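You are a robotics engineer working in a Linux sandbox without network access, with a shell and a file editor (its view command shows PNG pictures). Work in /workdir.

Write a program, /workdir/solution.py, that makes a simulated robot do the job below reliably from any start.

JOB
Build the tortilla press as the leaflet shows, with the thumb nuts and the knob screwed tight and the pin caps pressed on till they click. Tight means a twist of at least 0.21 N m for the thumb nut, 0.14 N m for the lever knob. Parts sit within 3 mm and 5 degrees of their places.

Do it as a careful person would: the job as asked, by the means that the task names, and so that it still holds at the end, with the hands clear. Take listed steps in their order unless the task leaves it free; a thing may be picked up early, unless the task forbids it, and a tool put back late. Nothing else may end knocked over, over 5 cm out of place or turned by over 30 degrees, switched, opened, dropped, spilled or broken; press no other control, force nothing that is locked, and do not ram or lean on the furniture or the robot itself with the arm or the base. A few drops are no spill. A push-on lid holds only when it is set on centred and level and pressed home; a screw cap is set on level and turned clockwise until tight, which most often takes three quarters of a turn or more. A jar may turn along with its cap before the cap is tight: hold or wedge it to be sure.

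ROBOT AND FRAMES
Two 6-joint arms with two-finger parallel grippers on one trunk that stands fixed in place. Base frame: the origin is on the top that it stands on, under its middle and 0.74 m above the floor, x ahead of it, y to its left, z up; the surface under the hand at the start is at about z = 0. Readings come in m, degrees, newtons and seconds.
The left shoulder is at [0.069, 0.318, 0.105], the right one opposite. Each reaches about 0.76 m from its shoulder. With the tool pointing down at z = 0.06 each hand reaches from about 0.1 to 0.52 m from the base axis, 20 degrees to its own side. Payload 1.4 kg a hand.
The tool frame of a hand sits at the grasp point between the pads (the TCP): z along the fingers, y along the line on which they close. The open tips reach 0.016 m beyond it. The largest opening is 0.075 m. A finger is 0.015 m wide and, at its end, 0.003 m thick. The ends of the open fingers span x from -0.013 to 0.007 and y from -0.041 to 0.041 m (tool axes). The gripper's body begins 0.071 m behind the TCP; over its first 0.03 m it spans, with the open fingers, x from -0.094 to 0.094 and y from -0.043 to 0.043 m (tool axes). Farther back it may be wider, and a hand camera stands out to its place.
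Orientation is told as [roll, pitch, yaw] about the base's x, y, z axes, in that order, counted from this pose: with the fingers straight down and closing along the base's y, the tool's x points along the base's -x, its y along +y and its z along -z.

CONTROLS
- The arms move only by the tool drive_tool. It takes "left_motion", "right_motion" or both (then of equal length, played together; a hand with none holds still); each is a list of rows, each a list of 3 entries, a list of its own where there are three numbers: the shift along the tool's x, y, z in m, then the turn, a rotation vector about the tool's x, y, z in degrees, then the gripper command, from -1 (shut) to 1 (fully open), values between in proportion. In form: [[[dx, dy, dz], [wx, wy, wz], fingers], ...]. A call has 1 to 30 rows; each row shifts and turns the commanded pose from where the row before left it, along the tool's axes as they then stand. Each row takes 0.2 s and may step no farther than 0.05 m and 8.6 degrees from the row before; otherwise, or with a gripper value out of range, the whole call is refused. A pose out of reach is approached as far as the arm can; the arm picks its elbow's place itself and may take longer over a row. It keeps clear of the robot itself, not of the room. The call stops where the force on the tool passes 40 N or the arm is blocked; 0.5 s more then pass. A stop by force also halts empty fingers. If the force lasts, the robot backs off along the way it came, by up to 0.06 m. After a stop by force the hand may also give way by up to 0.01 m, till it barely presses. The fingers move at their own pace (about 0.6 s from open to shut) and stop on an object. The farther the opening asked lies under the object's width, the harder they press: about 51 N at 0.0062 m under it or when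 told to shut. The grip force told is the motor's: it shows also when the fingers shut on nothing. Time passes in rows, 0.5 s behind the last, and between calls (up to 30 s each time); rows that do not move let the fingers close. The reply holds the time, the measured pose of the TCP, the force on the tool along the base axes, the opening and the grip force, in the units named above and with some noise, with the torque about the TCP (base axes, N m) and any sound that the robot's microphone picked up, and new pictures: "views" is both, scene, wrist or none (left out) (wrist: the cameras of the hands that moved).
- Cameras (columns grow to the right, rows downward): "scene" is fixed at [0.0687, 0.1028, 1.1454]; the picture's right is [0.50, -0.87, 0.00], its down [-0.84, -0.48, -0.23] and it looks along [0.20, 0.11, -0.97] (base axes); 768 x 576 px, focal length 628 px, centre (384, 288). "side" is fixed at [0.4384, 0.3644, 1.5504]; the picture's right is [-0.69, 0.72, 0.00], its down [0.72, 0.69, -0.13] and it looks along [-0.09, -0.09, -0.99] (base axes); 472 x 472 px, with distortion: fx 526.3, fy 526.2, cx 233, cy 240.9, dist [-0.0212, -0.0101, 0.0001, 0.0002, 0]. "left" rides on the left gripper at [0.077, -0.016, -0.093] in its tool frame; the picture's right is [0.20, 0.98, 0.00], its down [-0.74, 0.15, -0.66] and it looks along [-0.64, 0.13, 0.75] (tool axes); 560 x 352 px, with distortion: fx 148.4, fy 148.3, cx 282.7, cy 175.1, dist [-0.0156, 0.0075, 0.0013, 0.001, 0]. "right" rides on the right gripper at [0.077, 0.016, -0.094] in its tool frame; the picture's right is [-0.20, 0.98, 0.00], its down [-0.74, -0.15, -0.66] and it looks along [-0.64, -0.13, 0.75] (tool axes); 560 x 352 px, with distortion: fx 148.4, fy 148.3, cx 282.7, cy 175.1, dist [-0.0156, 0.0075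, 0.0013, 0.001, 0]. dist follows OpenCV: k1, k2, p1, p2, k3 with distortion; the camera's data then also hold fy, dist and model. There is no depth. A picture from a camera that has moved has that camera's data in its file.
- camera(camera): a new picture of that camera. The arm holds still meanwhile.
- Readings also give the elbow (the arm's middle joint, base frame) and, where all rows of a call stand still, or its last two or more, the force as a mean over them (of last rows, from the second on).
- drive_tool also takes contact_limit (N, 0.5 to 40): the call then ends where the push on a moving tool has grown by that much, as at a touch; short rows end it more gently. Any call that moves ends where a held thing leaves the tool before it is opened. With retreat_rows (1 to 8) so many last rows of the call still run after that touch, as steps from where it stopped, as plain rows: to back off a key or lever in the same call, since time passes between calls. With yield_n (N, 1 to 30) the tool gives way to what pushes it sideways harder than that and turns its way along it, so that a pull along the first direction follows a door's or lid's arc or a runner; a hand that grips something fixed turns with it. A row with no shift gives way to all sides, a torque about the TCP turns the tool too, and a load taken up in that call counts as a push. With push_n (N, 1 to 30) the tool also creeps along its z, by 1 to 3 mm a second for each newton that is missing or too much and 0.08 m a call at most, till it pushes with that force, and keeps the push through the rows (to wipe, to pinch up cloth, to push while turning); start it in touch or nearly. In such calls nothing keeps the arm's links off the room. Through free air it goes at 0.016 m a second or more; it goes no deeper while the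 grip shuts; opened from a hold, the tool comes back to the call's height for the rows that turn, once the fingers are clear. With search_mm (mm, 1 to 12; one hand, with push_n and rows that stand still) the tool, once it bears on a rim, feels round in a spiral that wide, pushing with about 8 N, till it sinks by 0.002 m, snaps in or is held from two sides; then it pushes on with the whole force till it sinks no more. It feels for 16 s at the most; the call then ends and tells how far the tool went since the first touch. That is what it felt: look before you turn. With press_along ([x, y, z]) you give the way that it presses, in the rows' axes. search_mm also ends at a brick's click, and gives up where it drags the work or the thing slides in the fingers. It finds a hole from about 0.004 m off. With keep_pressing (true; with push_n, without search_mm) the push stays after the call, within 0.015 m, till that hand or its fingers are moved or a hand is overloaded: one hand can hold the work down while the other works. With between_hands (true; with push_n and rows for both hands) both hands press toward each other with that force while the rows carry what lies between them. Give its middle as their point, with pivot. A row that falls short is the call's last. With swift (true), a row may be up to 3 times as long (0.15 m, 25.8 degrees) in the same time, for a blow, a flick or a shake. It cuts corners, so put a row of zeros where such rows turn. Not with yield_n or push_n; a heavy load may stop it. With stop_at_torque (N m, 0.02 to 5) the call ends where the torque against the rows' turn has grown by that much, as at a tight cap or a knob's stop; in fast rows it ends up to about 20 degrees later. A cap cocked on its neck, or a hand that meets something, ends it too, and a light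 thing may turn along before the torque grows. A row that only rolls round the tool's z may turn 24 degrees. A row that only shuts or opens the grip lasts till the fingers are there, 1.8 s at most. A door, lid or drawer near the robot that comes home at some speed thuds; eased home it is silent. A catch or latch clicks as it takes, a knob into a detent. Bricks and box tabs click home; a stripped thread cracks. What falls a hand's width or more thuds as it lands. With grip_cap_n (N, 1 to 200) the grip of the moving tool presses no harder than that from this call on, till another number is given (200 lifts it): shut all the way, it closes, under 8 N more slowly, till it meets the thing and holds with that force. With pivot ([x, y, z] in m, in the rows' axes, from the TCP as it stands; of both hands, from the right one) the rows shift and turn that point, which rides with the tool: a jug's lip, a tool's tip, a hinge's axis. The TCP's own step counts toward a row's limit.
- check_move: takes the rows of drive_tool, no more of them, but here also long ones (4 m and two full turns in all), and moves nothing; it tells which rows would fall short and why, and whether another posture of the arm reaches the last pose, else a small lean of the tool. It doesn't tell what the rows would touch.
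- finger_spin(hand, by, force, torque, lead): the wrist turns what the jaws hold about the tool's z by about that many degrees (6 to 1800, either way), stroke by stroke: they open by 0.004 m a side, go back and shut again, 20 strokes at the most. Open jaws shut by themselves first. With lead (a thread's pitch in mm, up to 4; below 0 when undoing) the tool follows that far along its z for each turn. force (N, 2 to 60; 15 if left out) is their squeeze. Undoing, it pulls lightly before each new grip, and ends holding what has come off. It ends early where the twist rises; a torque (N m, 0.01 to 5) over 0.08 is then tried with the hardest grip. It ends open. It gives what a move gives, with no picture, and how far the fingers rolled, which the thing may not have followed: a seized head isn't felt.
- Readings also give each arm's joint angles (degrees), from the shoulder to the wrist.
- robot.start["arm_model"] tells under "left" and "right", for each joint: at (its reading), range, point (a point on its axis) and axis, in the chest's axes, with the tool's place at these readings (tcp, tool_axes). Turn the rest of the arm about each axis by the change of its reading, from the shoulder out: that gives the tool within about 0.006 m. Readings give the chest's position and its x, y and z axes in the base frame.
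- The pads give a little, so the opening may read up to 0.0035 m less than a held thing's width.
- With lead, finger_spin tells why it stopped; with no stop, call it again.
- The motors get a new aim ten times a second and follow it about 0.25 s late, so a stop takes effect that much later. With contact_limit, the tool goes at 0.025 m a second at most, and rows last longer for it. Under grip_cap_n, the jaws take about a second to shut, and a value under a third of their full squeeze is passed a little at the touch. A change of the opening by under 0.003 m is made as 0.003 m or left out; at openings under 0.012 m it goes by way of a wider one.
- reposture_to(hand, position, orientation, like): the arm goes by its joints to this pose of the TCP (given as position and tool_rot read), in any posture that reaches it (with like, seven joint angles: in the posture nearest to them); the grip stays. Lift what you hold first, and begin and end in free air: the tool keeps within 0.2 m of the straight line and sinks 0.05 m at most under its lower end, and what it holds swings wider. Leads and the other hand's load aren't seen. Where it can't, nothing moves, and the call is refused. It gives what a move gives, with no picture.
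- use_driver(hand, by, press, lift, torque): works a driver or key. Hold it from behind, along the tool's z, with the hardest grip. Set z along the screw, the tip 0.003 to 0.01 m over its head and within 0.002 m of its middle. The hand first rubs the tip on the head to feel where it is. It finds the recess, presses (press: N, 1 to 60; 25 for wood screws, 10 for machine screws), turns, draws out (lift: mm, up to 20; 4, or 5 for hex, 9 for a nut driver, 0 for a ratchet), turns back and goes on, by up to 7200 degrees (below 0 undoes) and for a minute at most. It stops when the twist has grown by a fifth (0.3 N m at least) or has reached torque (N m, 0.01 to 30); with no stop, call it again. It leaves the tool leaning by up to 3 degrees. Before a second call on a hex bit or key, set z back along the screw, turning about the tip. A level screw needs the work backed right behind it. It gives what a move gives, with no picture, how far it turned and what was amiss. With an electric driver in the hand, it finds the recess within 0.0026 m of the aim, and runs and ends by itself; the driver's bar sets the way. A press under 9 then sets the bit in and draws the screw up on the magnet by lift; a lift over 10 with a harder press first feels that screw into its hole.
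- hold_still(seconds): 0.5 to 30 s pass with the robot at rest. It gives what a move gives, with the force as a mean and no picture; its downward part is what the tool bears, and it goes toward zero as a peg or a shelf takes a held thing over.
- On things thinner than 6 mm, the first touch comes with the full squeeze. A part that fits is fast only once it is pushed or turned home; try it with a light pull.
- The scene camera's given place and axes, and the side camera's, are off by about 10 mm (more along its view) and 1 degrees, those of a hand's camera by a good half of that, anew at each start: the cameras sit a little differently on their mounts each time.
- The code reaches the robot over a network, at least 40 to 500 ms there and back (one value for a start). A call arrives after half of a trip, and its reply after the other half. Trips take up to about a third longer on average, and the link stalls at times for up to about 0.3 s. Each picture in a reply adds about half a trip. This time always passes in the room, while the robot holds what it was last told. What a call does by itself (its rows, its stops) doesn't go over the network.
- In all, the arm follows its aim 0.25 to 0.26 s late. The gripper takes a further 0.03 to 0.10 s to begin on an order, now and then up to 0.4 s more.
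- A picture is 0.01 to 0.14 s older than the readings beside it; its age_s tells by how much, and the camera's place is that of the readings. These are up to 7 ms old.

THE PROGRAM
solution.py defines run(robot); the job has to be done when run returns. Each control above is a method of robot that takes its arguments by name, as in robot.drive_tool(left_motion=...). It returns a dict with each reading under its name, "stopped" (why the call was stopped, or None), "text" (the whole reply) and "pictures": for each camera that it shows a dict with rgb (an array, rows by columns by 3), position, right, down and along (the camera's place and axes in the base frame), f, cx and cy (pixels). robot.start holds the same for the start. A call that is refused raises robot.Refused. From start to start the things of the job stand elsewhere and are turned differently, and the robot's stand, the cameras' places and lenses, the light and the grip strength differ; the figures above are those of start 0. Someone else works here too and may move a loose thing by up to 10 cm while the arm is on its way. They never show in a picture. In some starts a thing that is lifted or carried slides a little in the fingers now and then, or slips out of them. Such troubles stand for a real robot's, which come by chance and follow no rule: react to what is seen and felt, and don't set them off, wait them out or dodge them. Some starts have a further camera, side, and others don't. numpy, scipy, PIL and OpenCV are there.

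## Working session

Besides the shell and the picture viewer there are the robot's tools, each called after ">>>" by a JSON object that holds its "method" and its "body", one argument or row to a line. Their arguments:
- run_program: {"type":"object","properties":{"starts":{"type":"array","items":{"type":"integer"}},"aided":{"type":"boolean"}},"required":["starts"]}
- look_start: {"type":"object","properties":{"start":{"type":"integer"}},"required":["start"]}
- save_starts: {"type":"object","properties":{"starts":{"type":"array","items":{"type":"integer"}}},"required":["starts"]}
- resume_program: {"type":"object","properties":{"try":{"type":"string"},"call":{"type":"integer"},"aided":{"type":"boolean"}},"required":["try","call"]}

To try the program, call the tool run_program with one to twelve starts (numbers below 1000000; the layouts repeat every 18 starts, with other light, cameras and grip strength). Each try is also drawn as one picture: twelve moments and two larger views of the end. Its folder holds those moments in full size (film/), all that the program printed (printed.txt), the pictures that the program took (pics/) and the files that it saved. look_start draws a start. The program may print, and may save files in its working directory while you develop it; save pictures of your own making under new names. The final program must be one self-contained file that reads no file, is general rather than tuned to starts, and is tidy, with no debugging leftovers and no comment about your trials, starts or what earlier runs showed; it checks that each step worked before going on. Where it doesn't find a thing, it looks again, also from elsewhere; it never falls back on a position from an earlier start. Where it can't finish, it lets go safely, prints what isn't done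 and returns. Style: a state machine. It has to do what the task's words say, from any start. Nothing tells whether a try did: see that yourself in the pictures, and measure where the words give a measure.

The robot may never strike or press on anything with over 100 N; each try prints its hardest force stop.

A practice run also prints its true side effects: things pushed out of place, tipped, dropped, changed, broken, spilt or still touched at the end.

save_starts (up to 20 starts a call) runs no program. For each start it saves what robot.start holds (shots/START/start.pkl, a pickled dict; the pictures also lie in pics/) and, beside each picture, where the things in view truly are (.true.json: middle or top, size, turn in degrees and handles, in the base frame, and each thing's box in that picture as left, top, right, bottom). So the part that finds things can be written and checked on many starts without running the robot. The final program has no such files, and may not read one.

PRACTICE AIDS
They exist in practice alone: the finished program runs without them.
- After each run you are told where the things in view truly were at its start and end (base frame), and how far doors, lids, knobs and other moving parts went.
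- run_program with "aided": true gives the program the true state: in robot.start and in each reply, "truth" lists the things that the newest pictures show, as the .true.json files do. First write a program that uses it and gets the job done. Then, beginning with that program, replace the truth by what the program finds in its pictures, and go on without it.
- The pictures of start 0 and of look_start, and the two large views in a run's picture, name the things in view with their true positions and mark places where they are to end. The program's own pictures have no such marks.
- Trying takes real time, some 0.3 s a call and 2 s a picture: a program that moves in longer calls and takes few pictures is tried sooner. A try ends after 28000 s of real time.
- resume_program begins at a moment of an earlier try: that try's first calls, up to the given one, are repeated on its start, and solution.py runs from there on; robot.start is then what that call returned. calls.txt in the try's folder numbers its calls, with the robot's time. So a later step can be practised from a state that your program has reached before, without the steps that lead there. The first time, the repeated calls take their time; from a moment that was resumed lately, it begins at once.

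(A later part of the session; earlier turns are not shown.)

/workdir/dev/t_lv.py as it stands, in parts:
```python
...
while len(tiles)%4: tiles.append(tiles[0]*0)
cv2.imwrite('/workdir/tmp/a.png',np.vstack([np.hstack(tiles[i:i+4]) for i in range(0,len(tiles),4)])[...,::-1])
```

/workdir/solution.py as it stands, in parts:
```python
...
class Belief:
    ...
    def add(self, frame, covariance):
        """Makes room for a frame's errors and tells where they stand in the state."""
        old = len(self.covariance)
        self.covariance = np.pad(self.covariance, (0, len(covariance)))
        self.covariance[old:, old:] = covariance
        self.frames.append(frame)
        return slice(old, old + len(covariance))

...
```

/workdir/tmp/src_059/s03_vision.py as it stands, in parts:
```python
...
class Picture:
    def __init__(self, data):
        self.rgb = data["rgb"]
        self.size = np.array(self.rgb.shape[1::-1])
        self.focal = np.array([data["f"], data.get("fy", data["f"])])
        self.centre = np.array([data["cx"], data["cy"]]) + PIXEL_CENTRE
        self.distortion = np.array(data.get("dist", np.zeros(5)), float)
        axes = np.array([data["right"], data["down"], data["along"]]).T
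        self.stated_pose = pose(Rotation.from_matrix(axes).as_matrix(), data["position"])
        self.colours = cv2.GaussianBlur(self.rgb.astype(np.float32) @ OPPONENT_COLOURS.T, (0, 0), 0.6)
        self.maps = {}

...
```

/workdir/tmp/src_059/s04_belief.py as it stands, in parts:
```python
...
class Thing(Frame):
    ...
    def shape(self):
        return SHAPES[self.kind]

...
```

View /workdir/runs/059_start144/film.png

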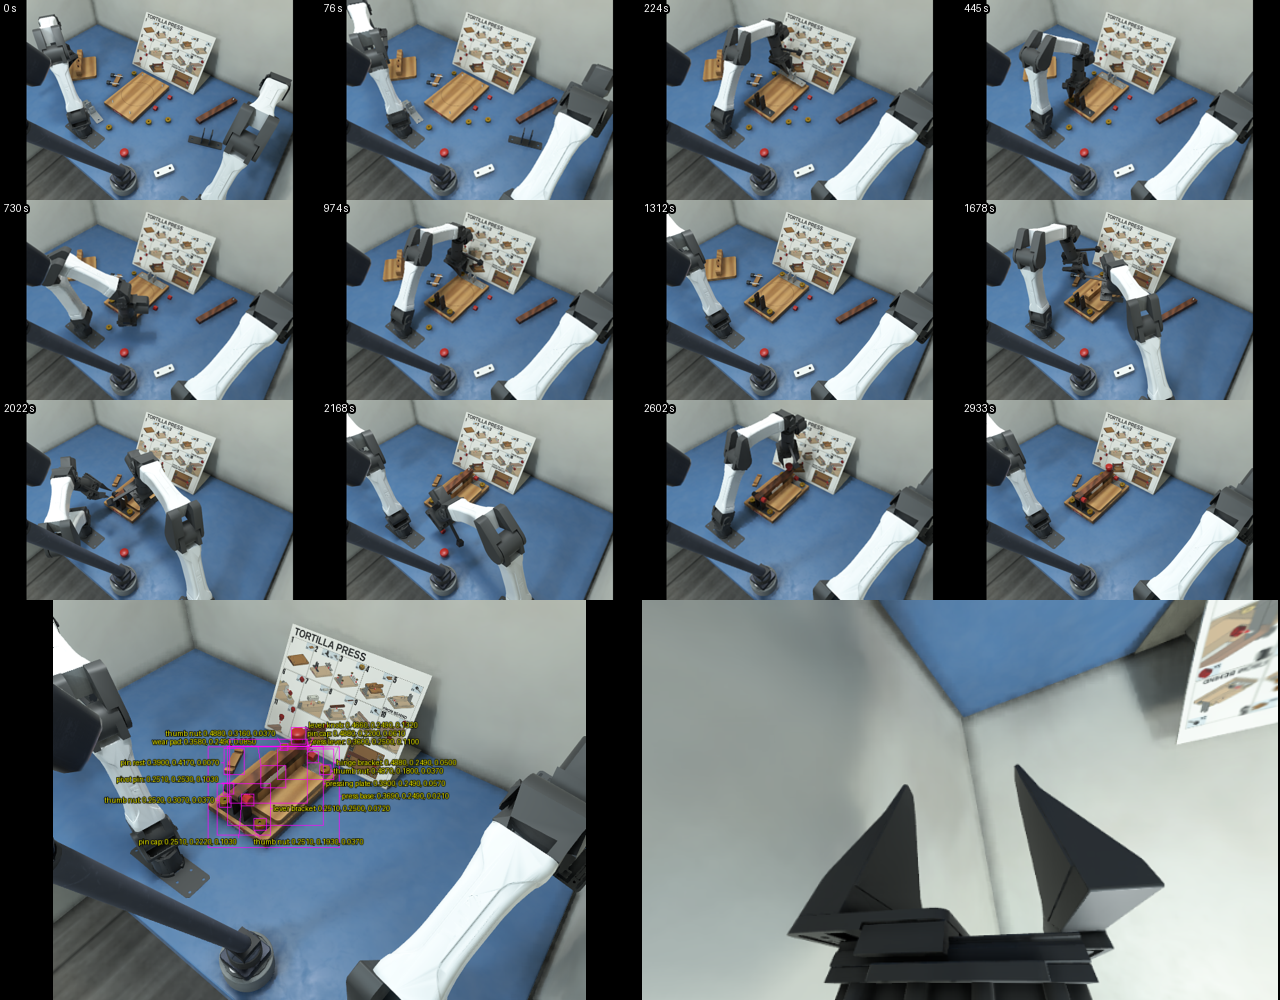

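```bash
cd /workdir; python - <<'E'
import cv2,glob,numpy as np,os,json
fs=sorted(glob.glob('runs/059_start142/pics/*.png'),key=lambda f:int(os.path.basename(f).split('_')[0]))
P=np.array([0.434,-0.065,0.042]); out=[]
for f in fs:
    n=int(os.path.basename(f).split('_')[0])
    if n<107 or n>330: continue
    d=json.load(open(f[:-3]+'json'))
    if not out: print(d)
    try:
        v=P-np.array(d['position']); z=v@d['along']; u=d['cx']+d['f']*(v@d['right'])/z; w=d['cy']+d['f']*(v@d['down'])/z
    except KeyError: continue
    im=cv2.imread(f); h=int(0.11*d['f']/max(z,0.01))
    if z<0.03 or not(20<u<im.shape[1]-20 and 20<w<im.shape[0]-20): continue
    if ('scene' in f or 'side' in f) and n>110: continue
    c=cv2.getRectSubPix(im,(2*h,2*h),(u,w)); c=cv2.resize(c,(300,300),interpolation=cv2.INTER_CUBIC); cv2.putText(c,os.path.basename(f),(3,15),0,0.5,(0,255,255)); out.append(c)
out=out[:16]; out+= [np.zeros_like(out[0])]*(-len(out)%4)
cv2.imwrite('tmp/a.png',np.vstack([np.hstack(out[i:i+4]) for i in range(0,len(out),4)]))
E
sed -n 1,110p src/s03_vision.py
```

```text
{'position': [0.0602, 0.5193, 0.9324], 'right': [-0.8723, -0.489, 0.0], 'down': [-0.4169, 0.7436, -0.5228], 'along': [0.2556, -0.456, -0.8525], 'f': 664.2, 'cx': 384.0, 'cy': 288.0, 'age_s': 0.102}
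# ---------------------------------------------------------------------------------------------
# Pictures, and fitting a shape's edges to one
# ---------------------------------------------------------------------------------------------

PIXEL_CENTRE = np.array([-0.35, -0.31])
OPPONENT_COLOURS = np.array([[0.33, 0.34, 0.33], [0.7, 0, -0.7], [-0.4, 0.8, -0.4]], np.float32)
FIT_ROUNDS = ((6, (3, 2)), (4, (1.5, 1, 1)), (2.5, (0.8, 0.7)))
Fit = namedtuple("Fit", "offset information pull score size")


def ramp(values, low, high):
    return np.clip((values - low) / (high - low), 0, 1)


class Picture:
    def __init__(self, data):
        self.rgb = data["rgb"]
        self.size = np.array(self.rgb.shape[1::-1])
        self.focal = np.array([data["f"], data.get("fy", data["f"])])
        self.centre = np.array([data["cx"], data["cy"]]) + PIXEL_CENTRE
        self.distortion = np.array(data.get("dist", np.zeros(5)), float)
        axes = np.array([data["right"], data["down"], data["along"]]).T
        self.stated_pose = pose(Rotation.from_matrix(axes).as_matrix(), data["position"])
        self.colours = cv2.GaussianBlur(self.rgb.astype(np.float32) @ OPPONENT_COLOURS.T, (0, 0), 0.6)
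        self.maps = {}

    def project(self, points):
        """The pixels of points given in the camera's frame."""
        depth = np.maximum(points[..., 2], 1e-3)
        x, y = (np.clip(points[..., i] / depth, -2.6, 2.6) for i in (0, 1))
        k1, k2, p1, p2, k3 = self.distortion.tolist()
        r2 = x * x + y * y
        scale = 1 + r2 * (k1 + r2 * (k2 + r2 * k3)) + 2 * p1 * y + 2 * p2 * x
        return np.stack([x * scale + p2 * r2, y * scale + p1 * r2], -1) * self.focal + self.centre

    def rays(self, pixels):
        ideal = (np.asarray(pixels, float) - self.centre) / self.focal
        rays = np.c_[ideal, np.ones(len(ideal))]
        for _ in range(5):
            rays[:, :2] += (pixels - self.project(rays)) / self.focal * 0.8
        return rays

    def shows(self, points, pixels, border=3):
        inside = (pixels > border) & (pixels < self.size - 1 - border)
        return inside[..., 0] & inside[..., 1] & (points[..., 2] > 0.02)

    def cells(self, points):
        """The rows and columns in which points of the camera's frame show; zero if they don't."""
        pixels = self.project(points)
        cells = np.rint(pixels).astype(int) * self.shows(points, pixels, 1)[..., None]
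        return cells[..., 1], cells[..., 0]

    @cached_property
    def paints(self):
        """For the table, the boards and each finish of the parts, how well each pixel matches it (0 to 1)."""
        r, g, b = np.moveaxis(cv2.GaussianBlur(self.rgb.astype(np.float32), (0, 0), 0.8), 2, 0)
        light = r + g + b + 30
        blue, red = (b - r) / light, (r - g) / light
        bluish = (blue > 0.1) & (light > 200)
        if bluish.mean() > 0.03:
            blue -= np.clip(np.median(blue[bluish]) - 0.165, -0.04, 0.05)
        weights = ramp(blue, 0.05, 0.08) * ramp(light, 150, 220)
        table_blue, table_light = ((cv2.blur(value * weights, (61, 61)) + 0.02 * usual)
                                   / (cv2.blur(weights, (61, 61)) + 0.02)
                                   for value, usual in ((blue, 0.165), (light, 350)))
        shade = light / table_light
        table = ramp(blue / table_blue, 0.4, 0.7) * ramp(shade, 0.3, 0.45) * ramp(shade, 1.6, 1.35)
        warm = ramp(blue, -0.04, -0.1)
        grey, wood = (1 - table) * (1 - warm), warm * ramp(red, 0.28, 0.2)
        yellow = (g - b) / np.maximum(r - b, 8)
        yellow -= np.median(np.append(yellow[wood > 0.8], 0.55))
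        detail = cv2.blur(np.abs(light - cv2.blur(light, (7, 7))), (15, 15)) / cv2.blur(light, (15, 15))
        return {"table": table, "board": wood * ramp(yellow, 0.13, 0.06), "wood": wood, "red": ramp(red, 0.12, 0.2),
                "dark": np.maximum(grey * ramp(shade, 1.1, 0.85), (1 - warm) * ramp(shade, 0.6, 0.45)),
                "light": grey * ramp(shade, 0.7, 1),
                "print": cv2.erode(ramp(detail, 0.006, 0.014), np.ones((9, 9))) * (1 - table),
                "brass": np.maximum(warm * ramp(red, 0.22, 0.13), ramp(shade, 1.3, 1.6))}

    def across(self, points, tangents):
        """Unit normals, in the picture, of edges through points."""
        along = unit(self.project(points + tangents * 1e-4) - self.project(points))
        return np.stack([-along[..., 1], along[..., 0]], -1)

    def motion(self, points, normals):
        """How far each edge point moves along its normal for a twist in the camera's frame."""
        pixels = self.project(points)
        pull = np.stack([((self.project(points + axis * 1e-5) - pixels) * normals).sum(1) / 1e-5
                         for axis in (X, Y, Z)], 1)
        return np.c_[pull, np.cross(points, pull)]

    def sensitivity(self, shape, T, chosen):
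        """How far some samples of a shape at T move across their edges for a twist of the shape."""
        points = apply(T, shape.points[chosen])
        return self.motion(points, self.across(points, shape.tangents[chosen] @ T[:3, :3].T)) @ adjoint(T)

    def outline(self, shape, T, hidden, gap=1.5):
        """The samples of a shape at T that can be seen, about gap pixels apart, with weights."""
        eye = inv(T)[:3, 3]
        chosen = shape.facing(eye)
        points = apply(T, shape.points[chosen])
        pixels = self.project(points)
        ahead = self.project(points + shape.tangents[chosen] @ T[:3, :3].T * 1e-4)
        spans = norm(ahead - pixels) * shape.lengths[chosen] / 1e-4 * self.shows(points, pixels)
        keep = np.diff(np.floor(np.r_[0, np.cumsum(spans)] / gap)) > 0
        keep[keep] = ~shape.hides(eye, shape.points[chosen[keep]])
        keep[keep] = ~hidden(points[keep])
        return chosen[keep], np.clip(spans[keep] / gap, 1, 2)

    def edge_peaks(self, pixels, normals, is_line, reach):
        """Offsets and strengths of the four clearest edges on each normal."""
```

View /workdir/tmp/a.png

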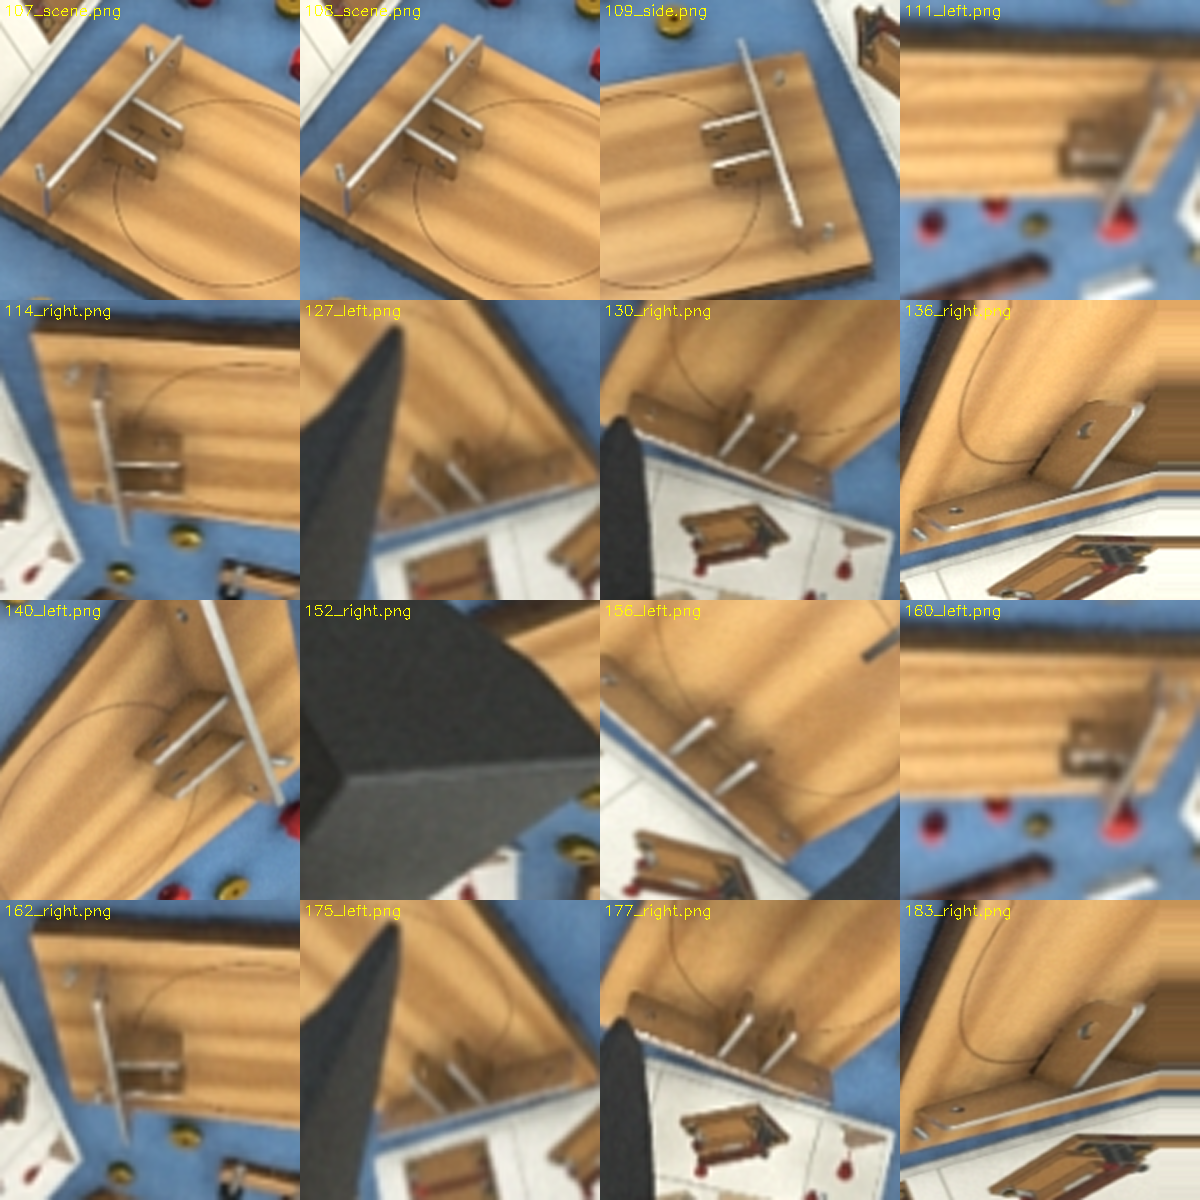

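```bash
cd /workdir; cmp solution.py runs/059_start147/solution.py && echo "same as the version tried"; python - <<'E'
import ast,re,collections
s=open('solution.py').read(); t=ast.parse(s)
words=collections.Counter(re.findall(r'[A-Za-z_]\w*',s))
names=set()
for n in ast.walk(t):
    if isinstance(n,(ast.FunctionDef,ast.ClassDef)): names.add(n.name)
for n in t.body:
    if isinstance(n,ast.Assign): names|={x.id for g in n.targets for x in ast.walk(g) if isinstance(x,ast.Name)}
    if isinstance(n,(ast.Import,ast.ImportFrom)): names|={a.asname or a.name for a in n.names}
print('unused:',[n for n in names if words[n]<2])
print('long lines:',sum(len(l)>120 for l in s.split('\n')))
E
grep -nE "open\(|pickle|truth|np\.load|imread|imwrite|TODO|debug|trial|start [0-9]|run [0-9]" solution.py; grep -n "print(" solution.py; grep -nE "(^|\s)# [^-]" solution.py | cut -c1-140
```

```text
same as the version tried
unused: []
long lines: 0
652:    trials = grid(*(np.arange(-n, n + 1) * 0.9 * blur / max(p, 1e-3) for n, p in zip(counts, pixels)))
653:    trials = trials[norm(trials) < 3.8]
654:    offsets = trials @ axes @ root.T
656:    scores -= 0.003 * norm(trials) ** 2
661:        scores[norm((trials - trials[best]) * pixels) < 2 * blur] = -9
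2844:                print(f"{self.step.name}: {trouble}")
2885:        print(f"{self.step.name}: done")
3093:        print("The tortilla press is built.")
3107:        print("Not done:", ", ".join(step.name for step in LEAFLET[self.done:]) or "drawing the hands back")
32:# Poses
138:# Part drawings (mm). x runs from the lever bracket to the hinge, y along the pins, z up.
401:# The stand as it shows in pictures, and as it is to be kept clear of.
403:# The room round an arm's foot, in its mount, that the robot keeps its hands out of.
406:# The lines of the two fingers that a hand's camera sees, with y counted outward from the pad.
441:# Pictures, and fitting a shape's edges to one
674:# What is believed: a tree of frames under one Kalman filter
828:# The arms. Joint angles are the six that move, counted alike for both arms.
849:# Balls that cover the arm, as (x, y, z, radius) in a link's frame, and those of one finger (mm).
1050:# Keeping clear of things
1228:# How each kind of part is gripped, lies and goes into its place
1333:# How far a part may sit from its place, as deviations in mm and degrees.
1348:# Where to try next, from its supposed place, when a part has come down on a rim.
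1355:# The leaflet's steps: each part with its place on a part that is already there.
1381:# Moving and looking
1650:# Finding the parts
2063:                continue  # It swings in the fingers along this camera's line of sight.
2190:# Choosing hands, grips and places
2199:# grip: the hand in the thing's frame. way: along which it leaves. place: where the thing goes.
2449:# Picking, placing, pressing and screwing
2645:# Fitting the parts to the press
2827:# The job as a state machine: each state returns the next one
```

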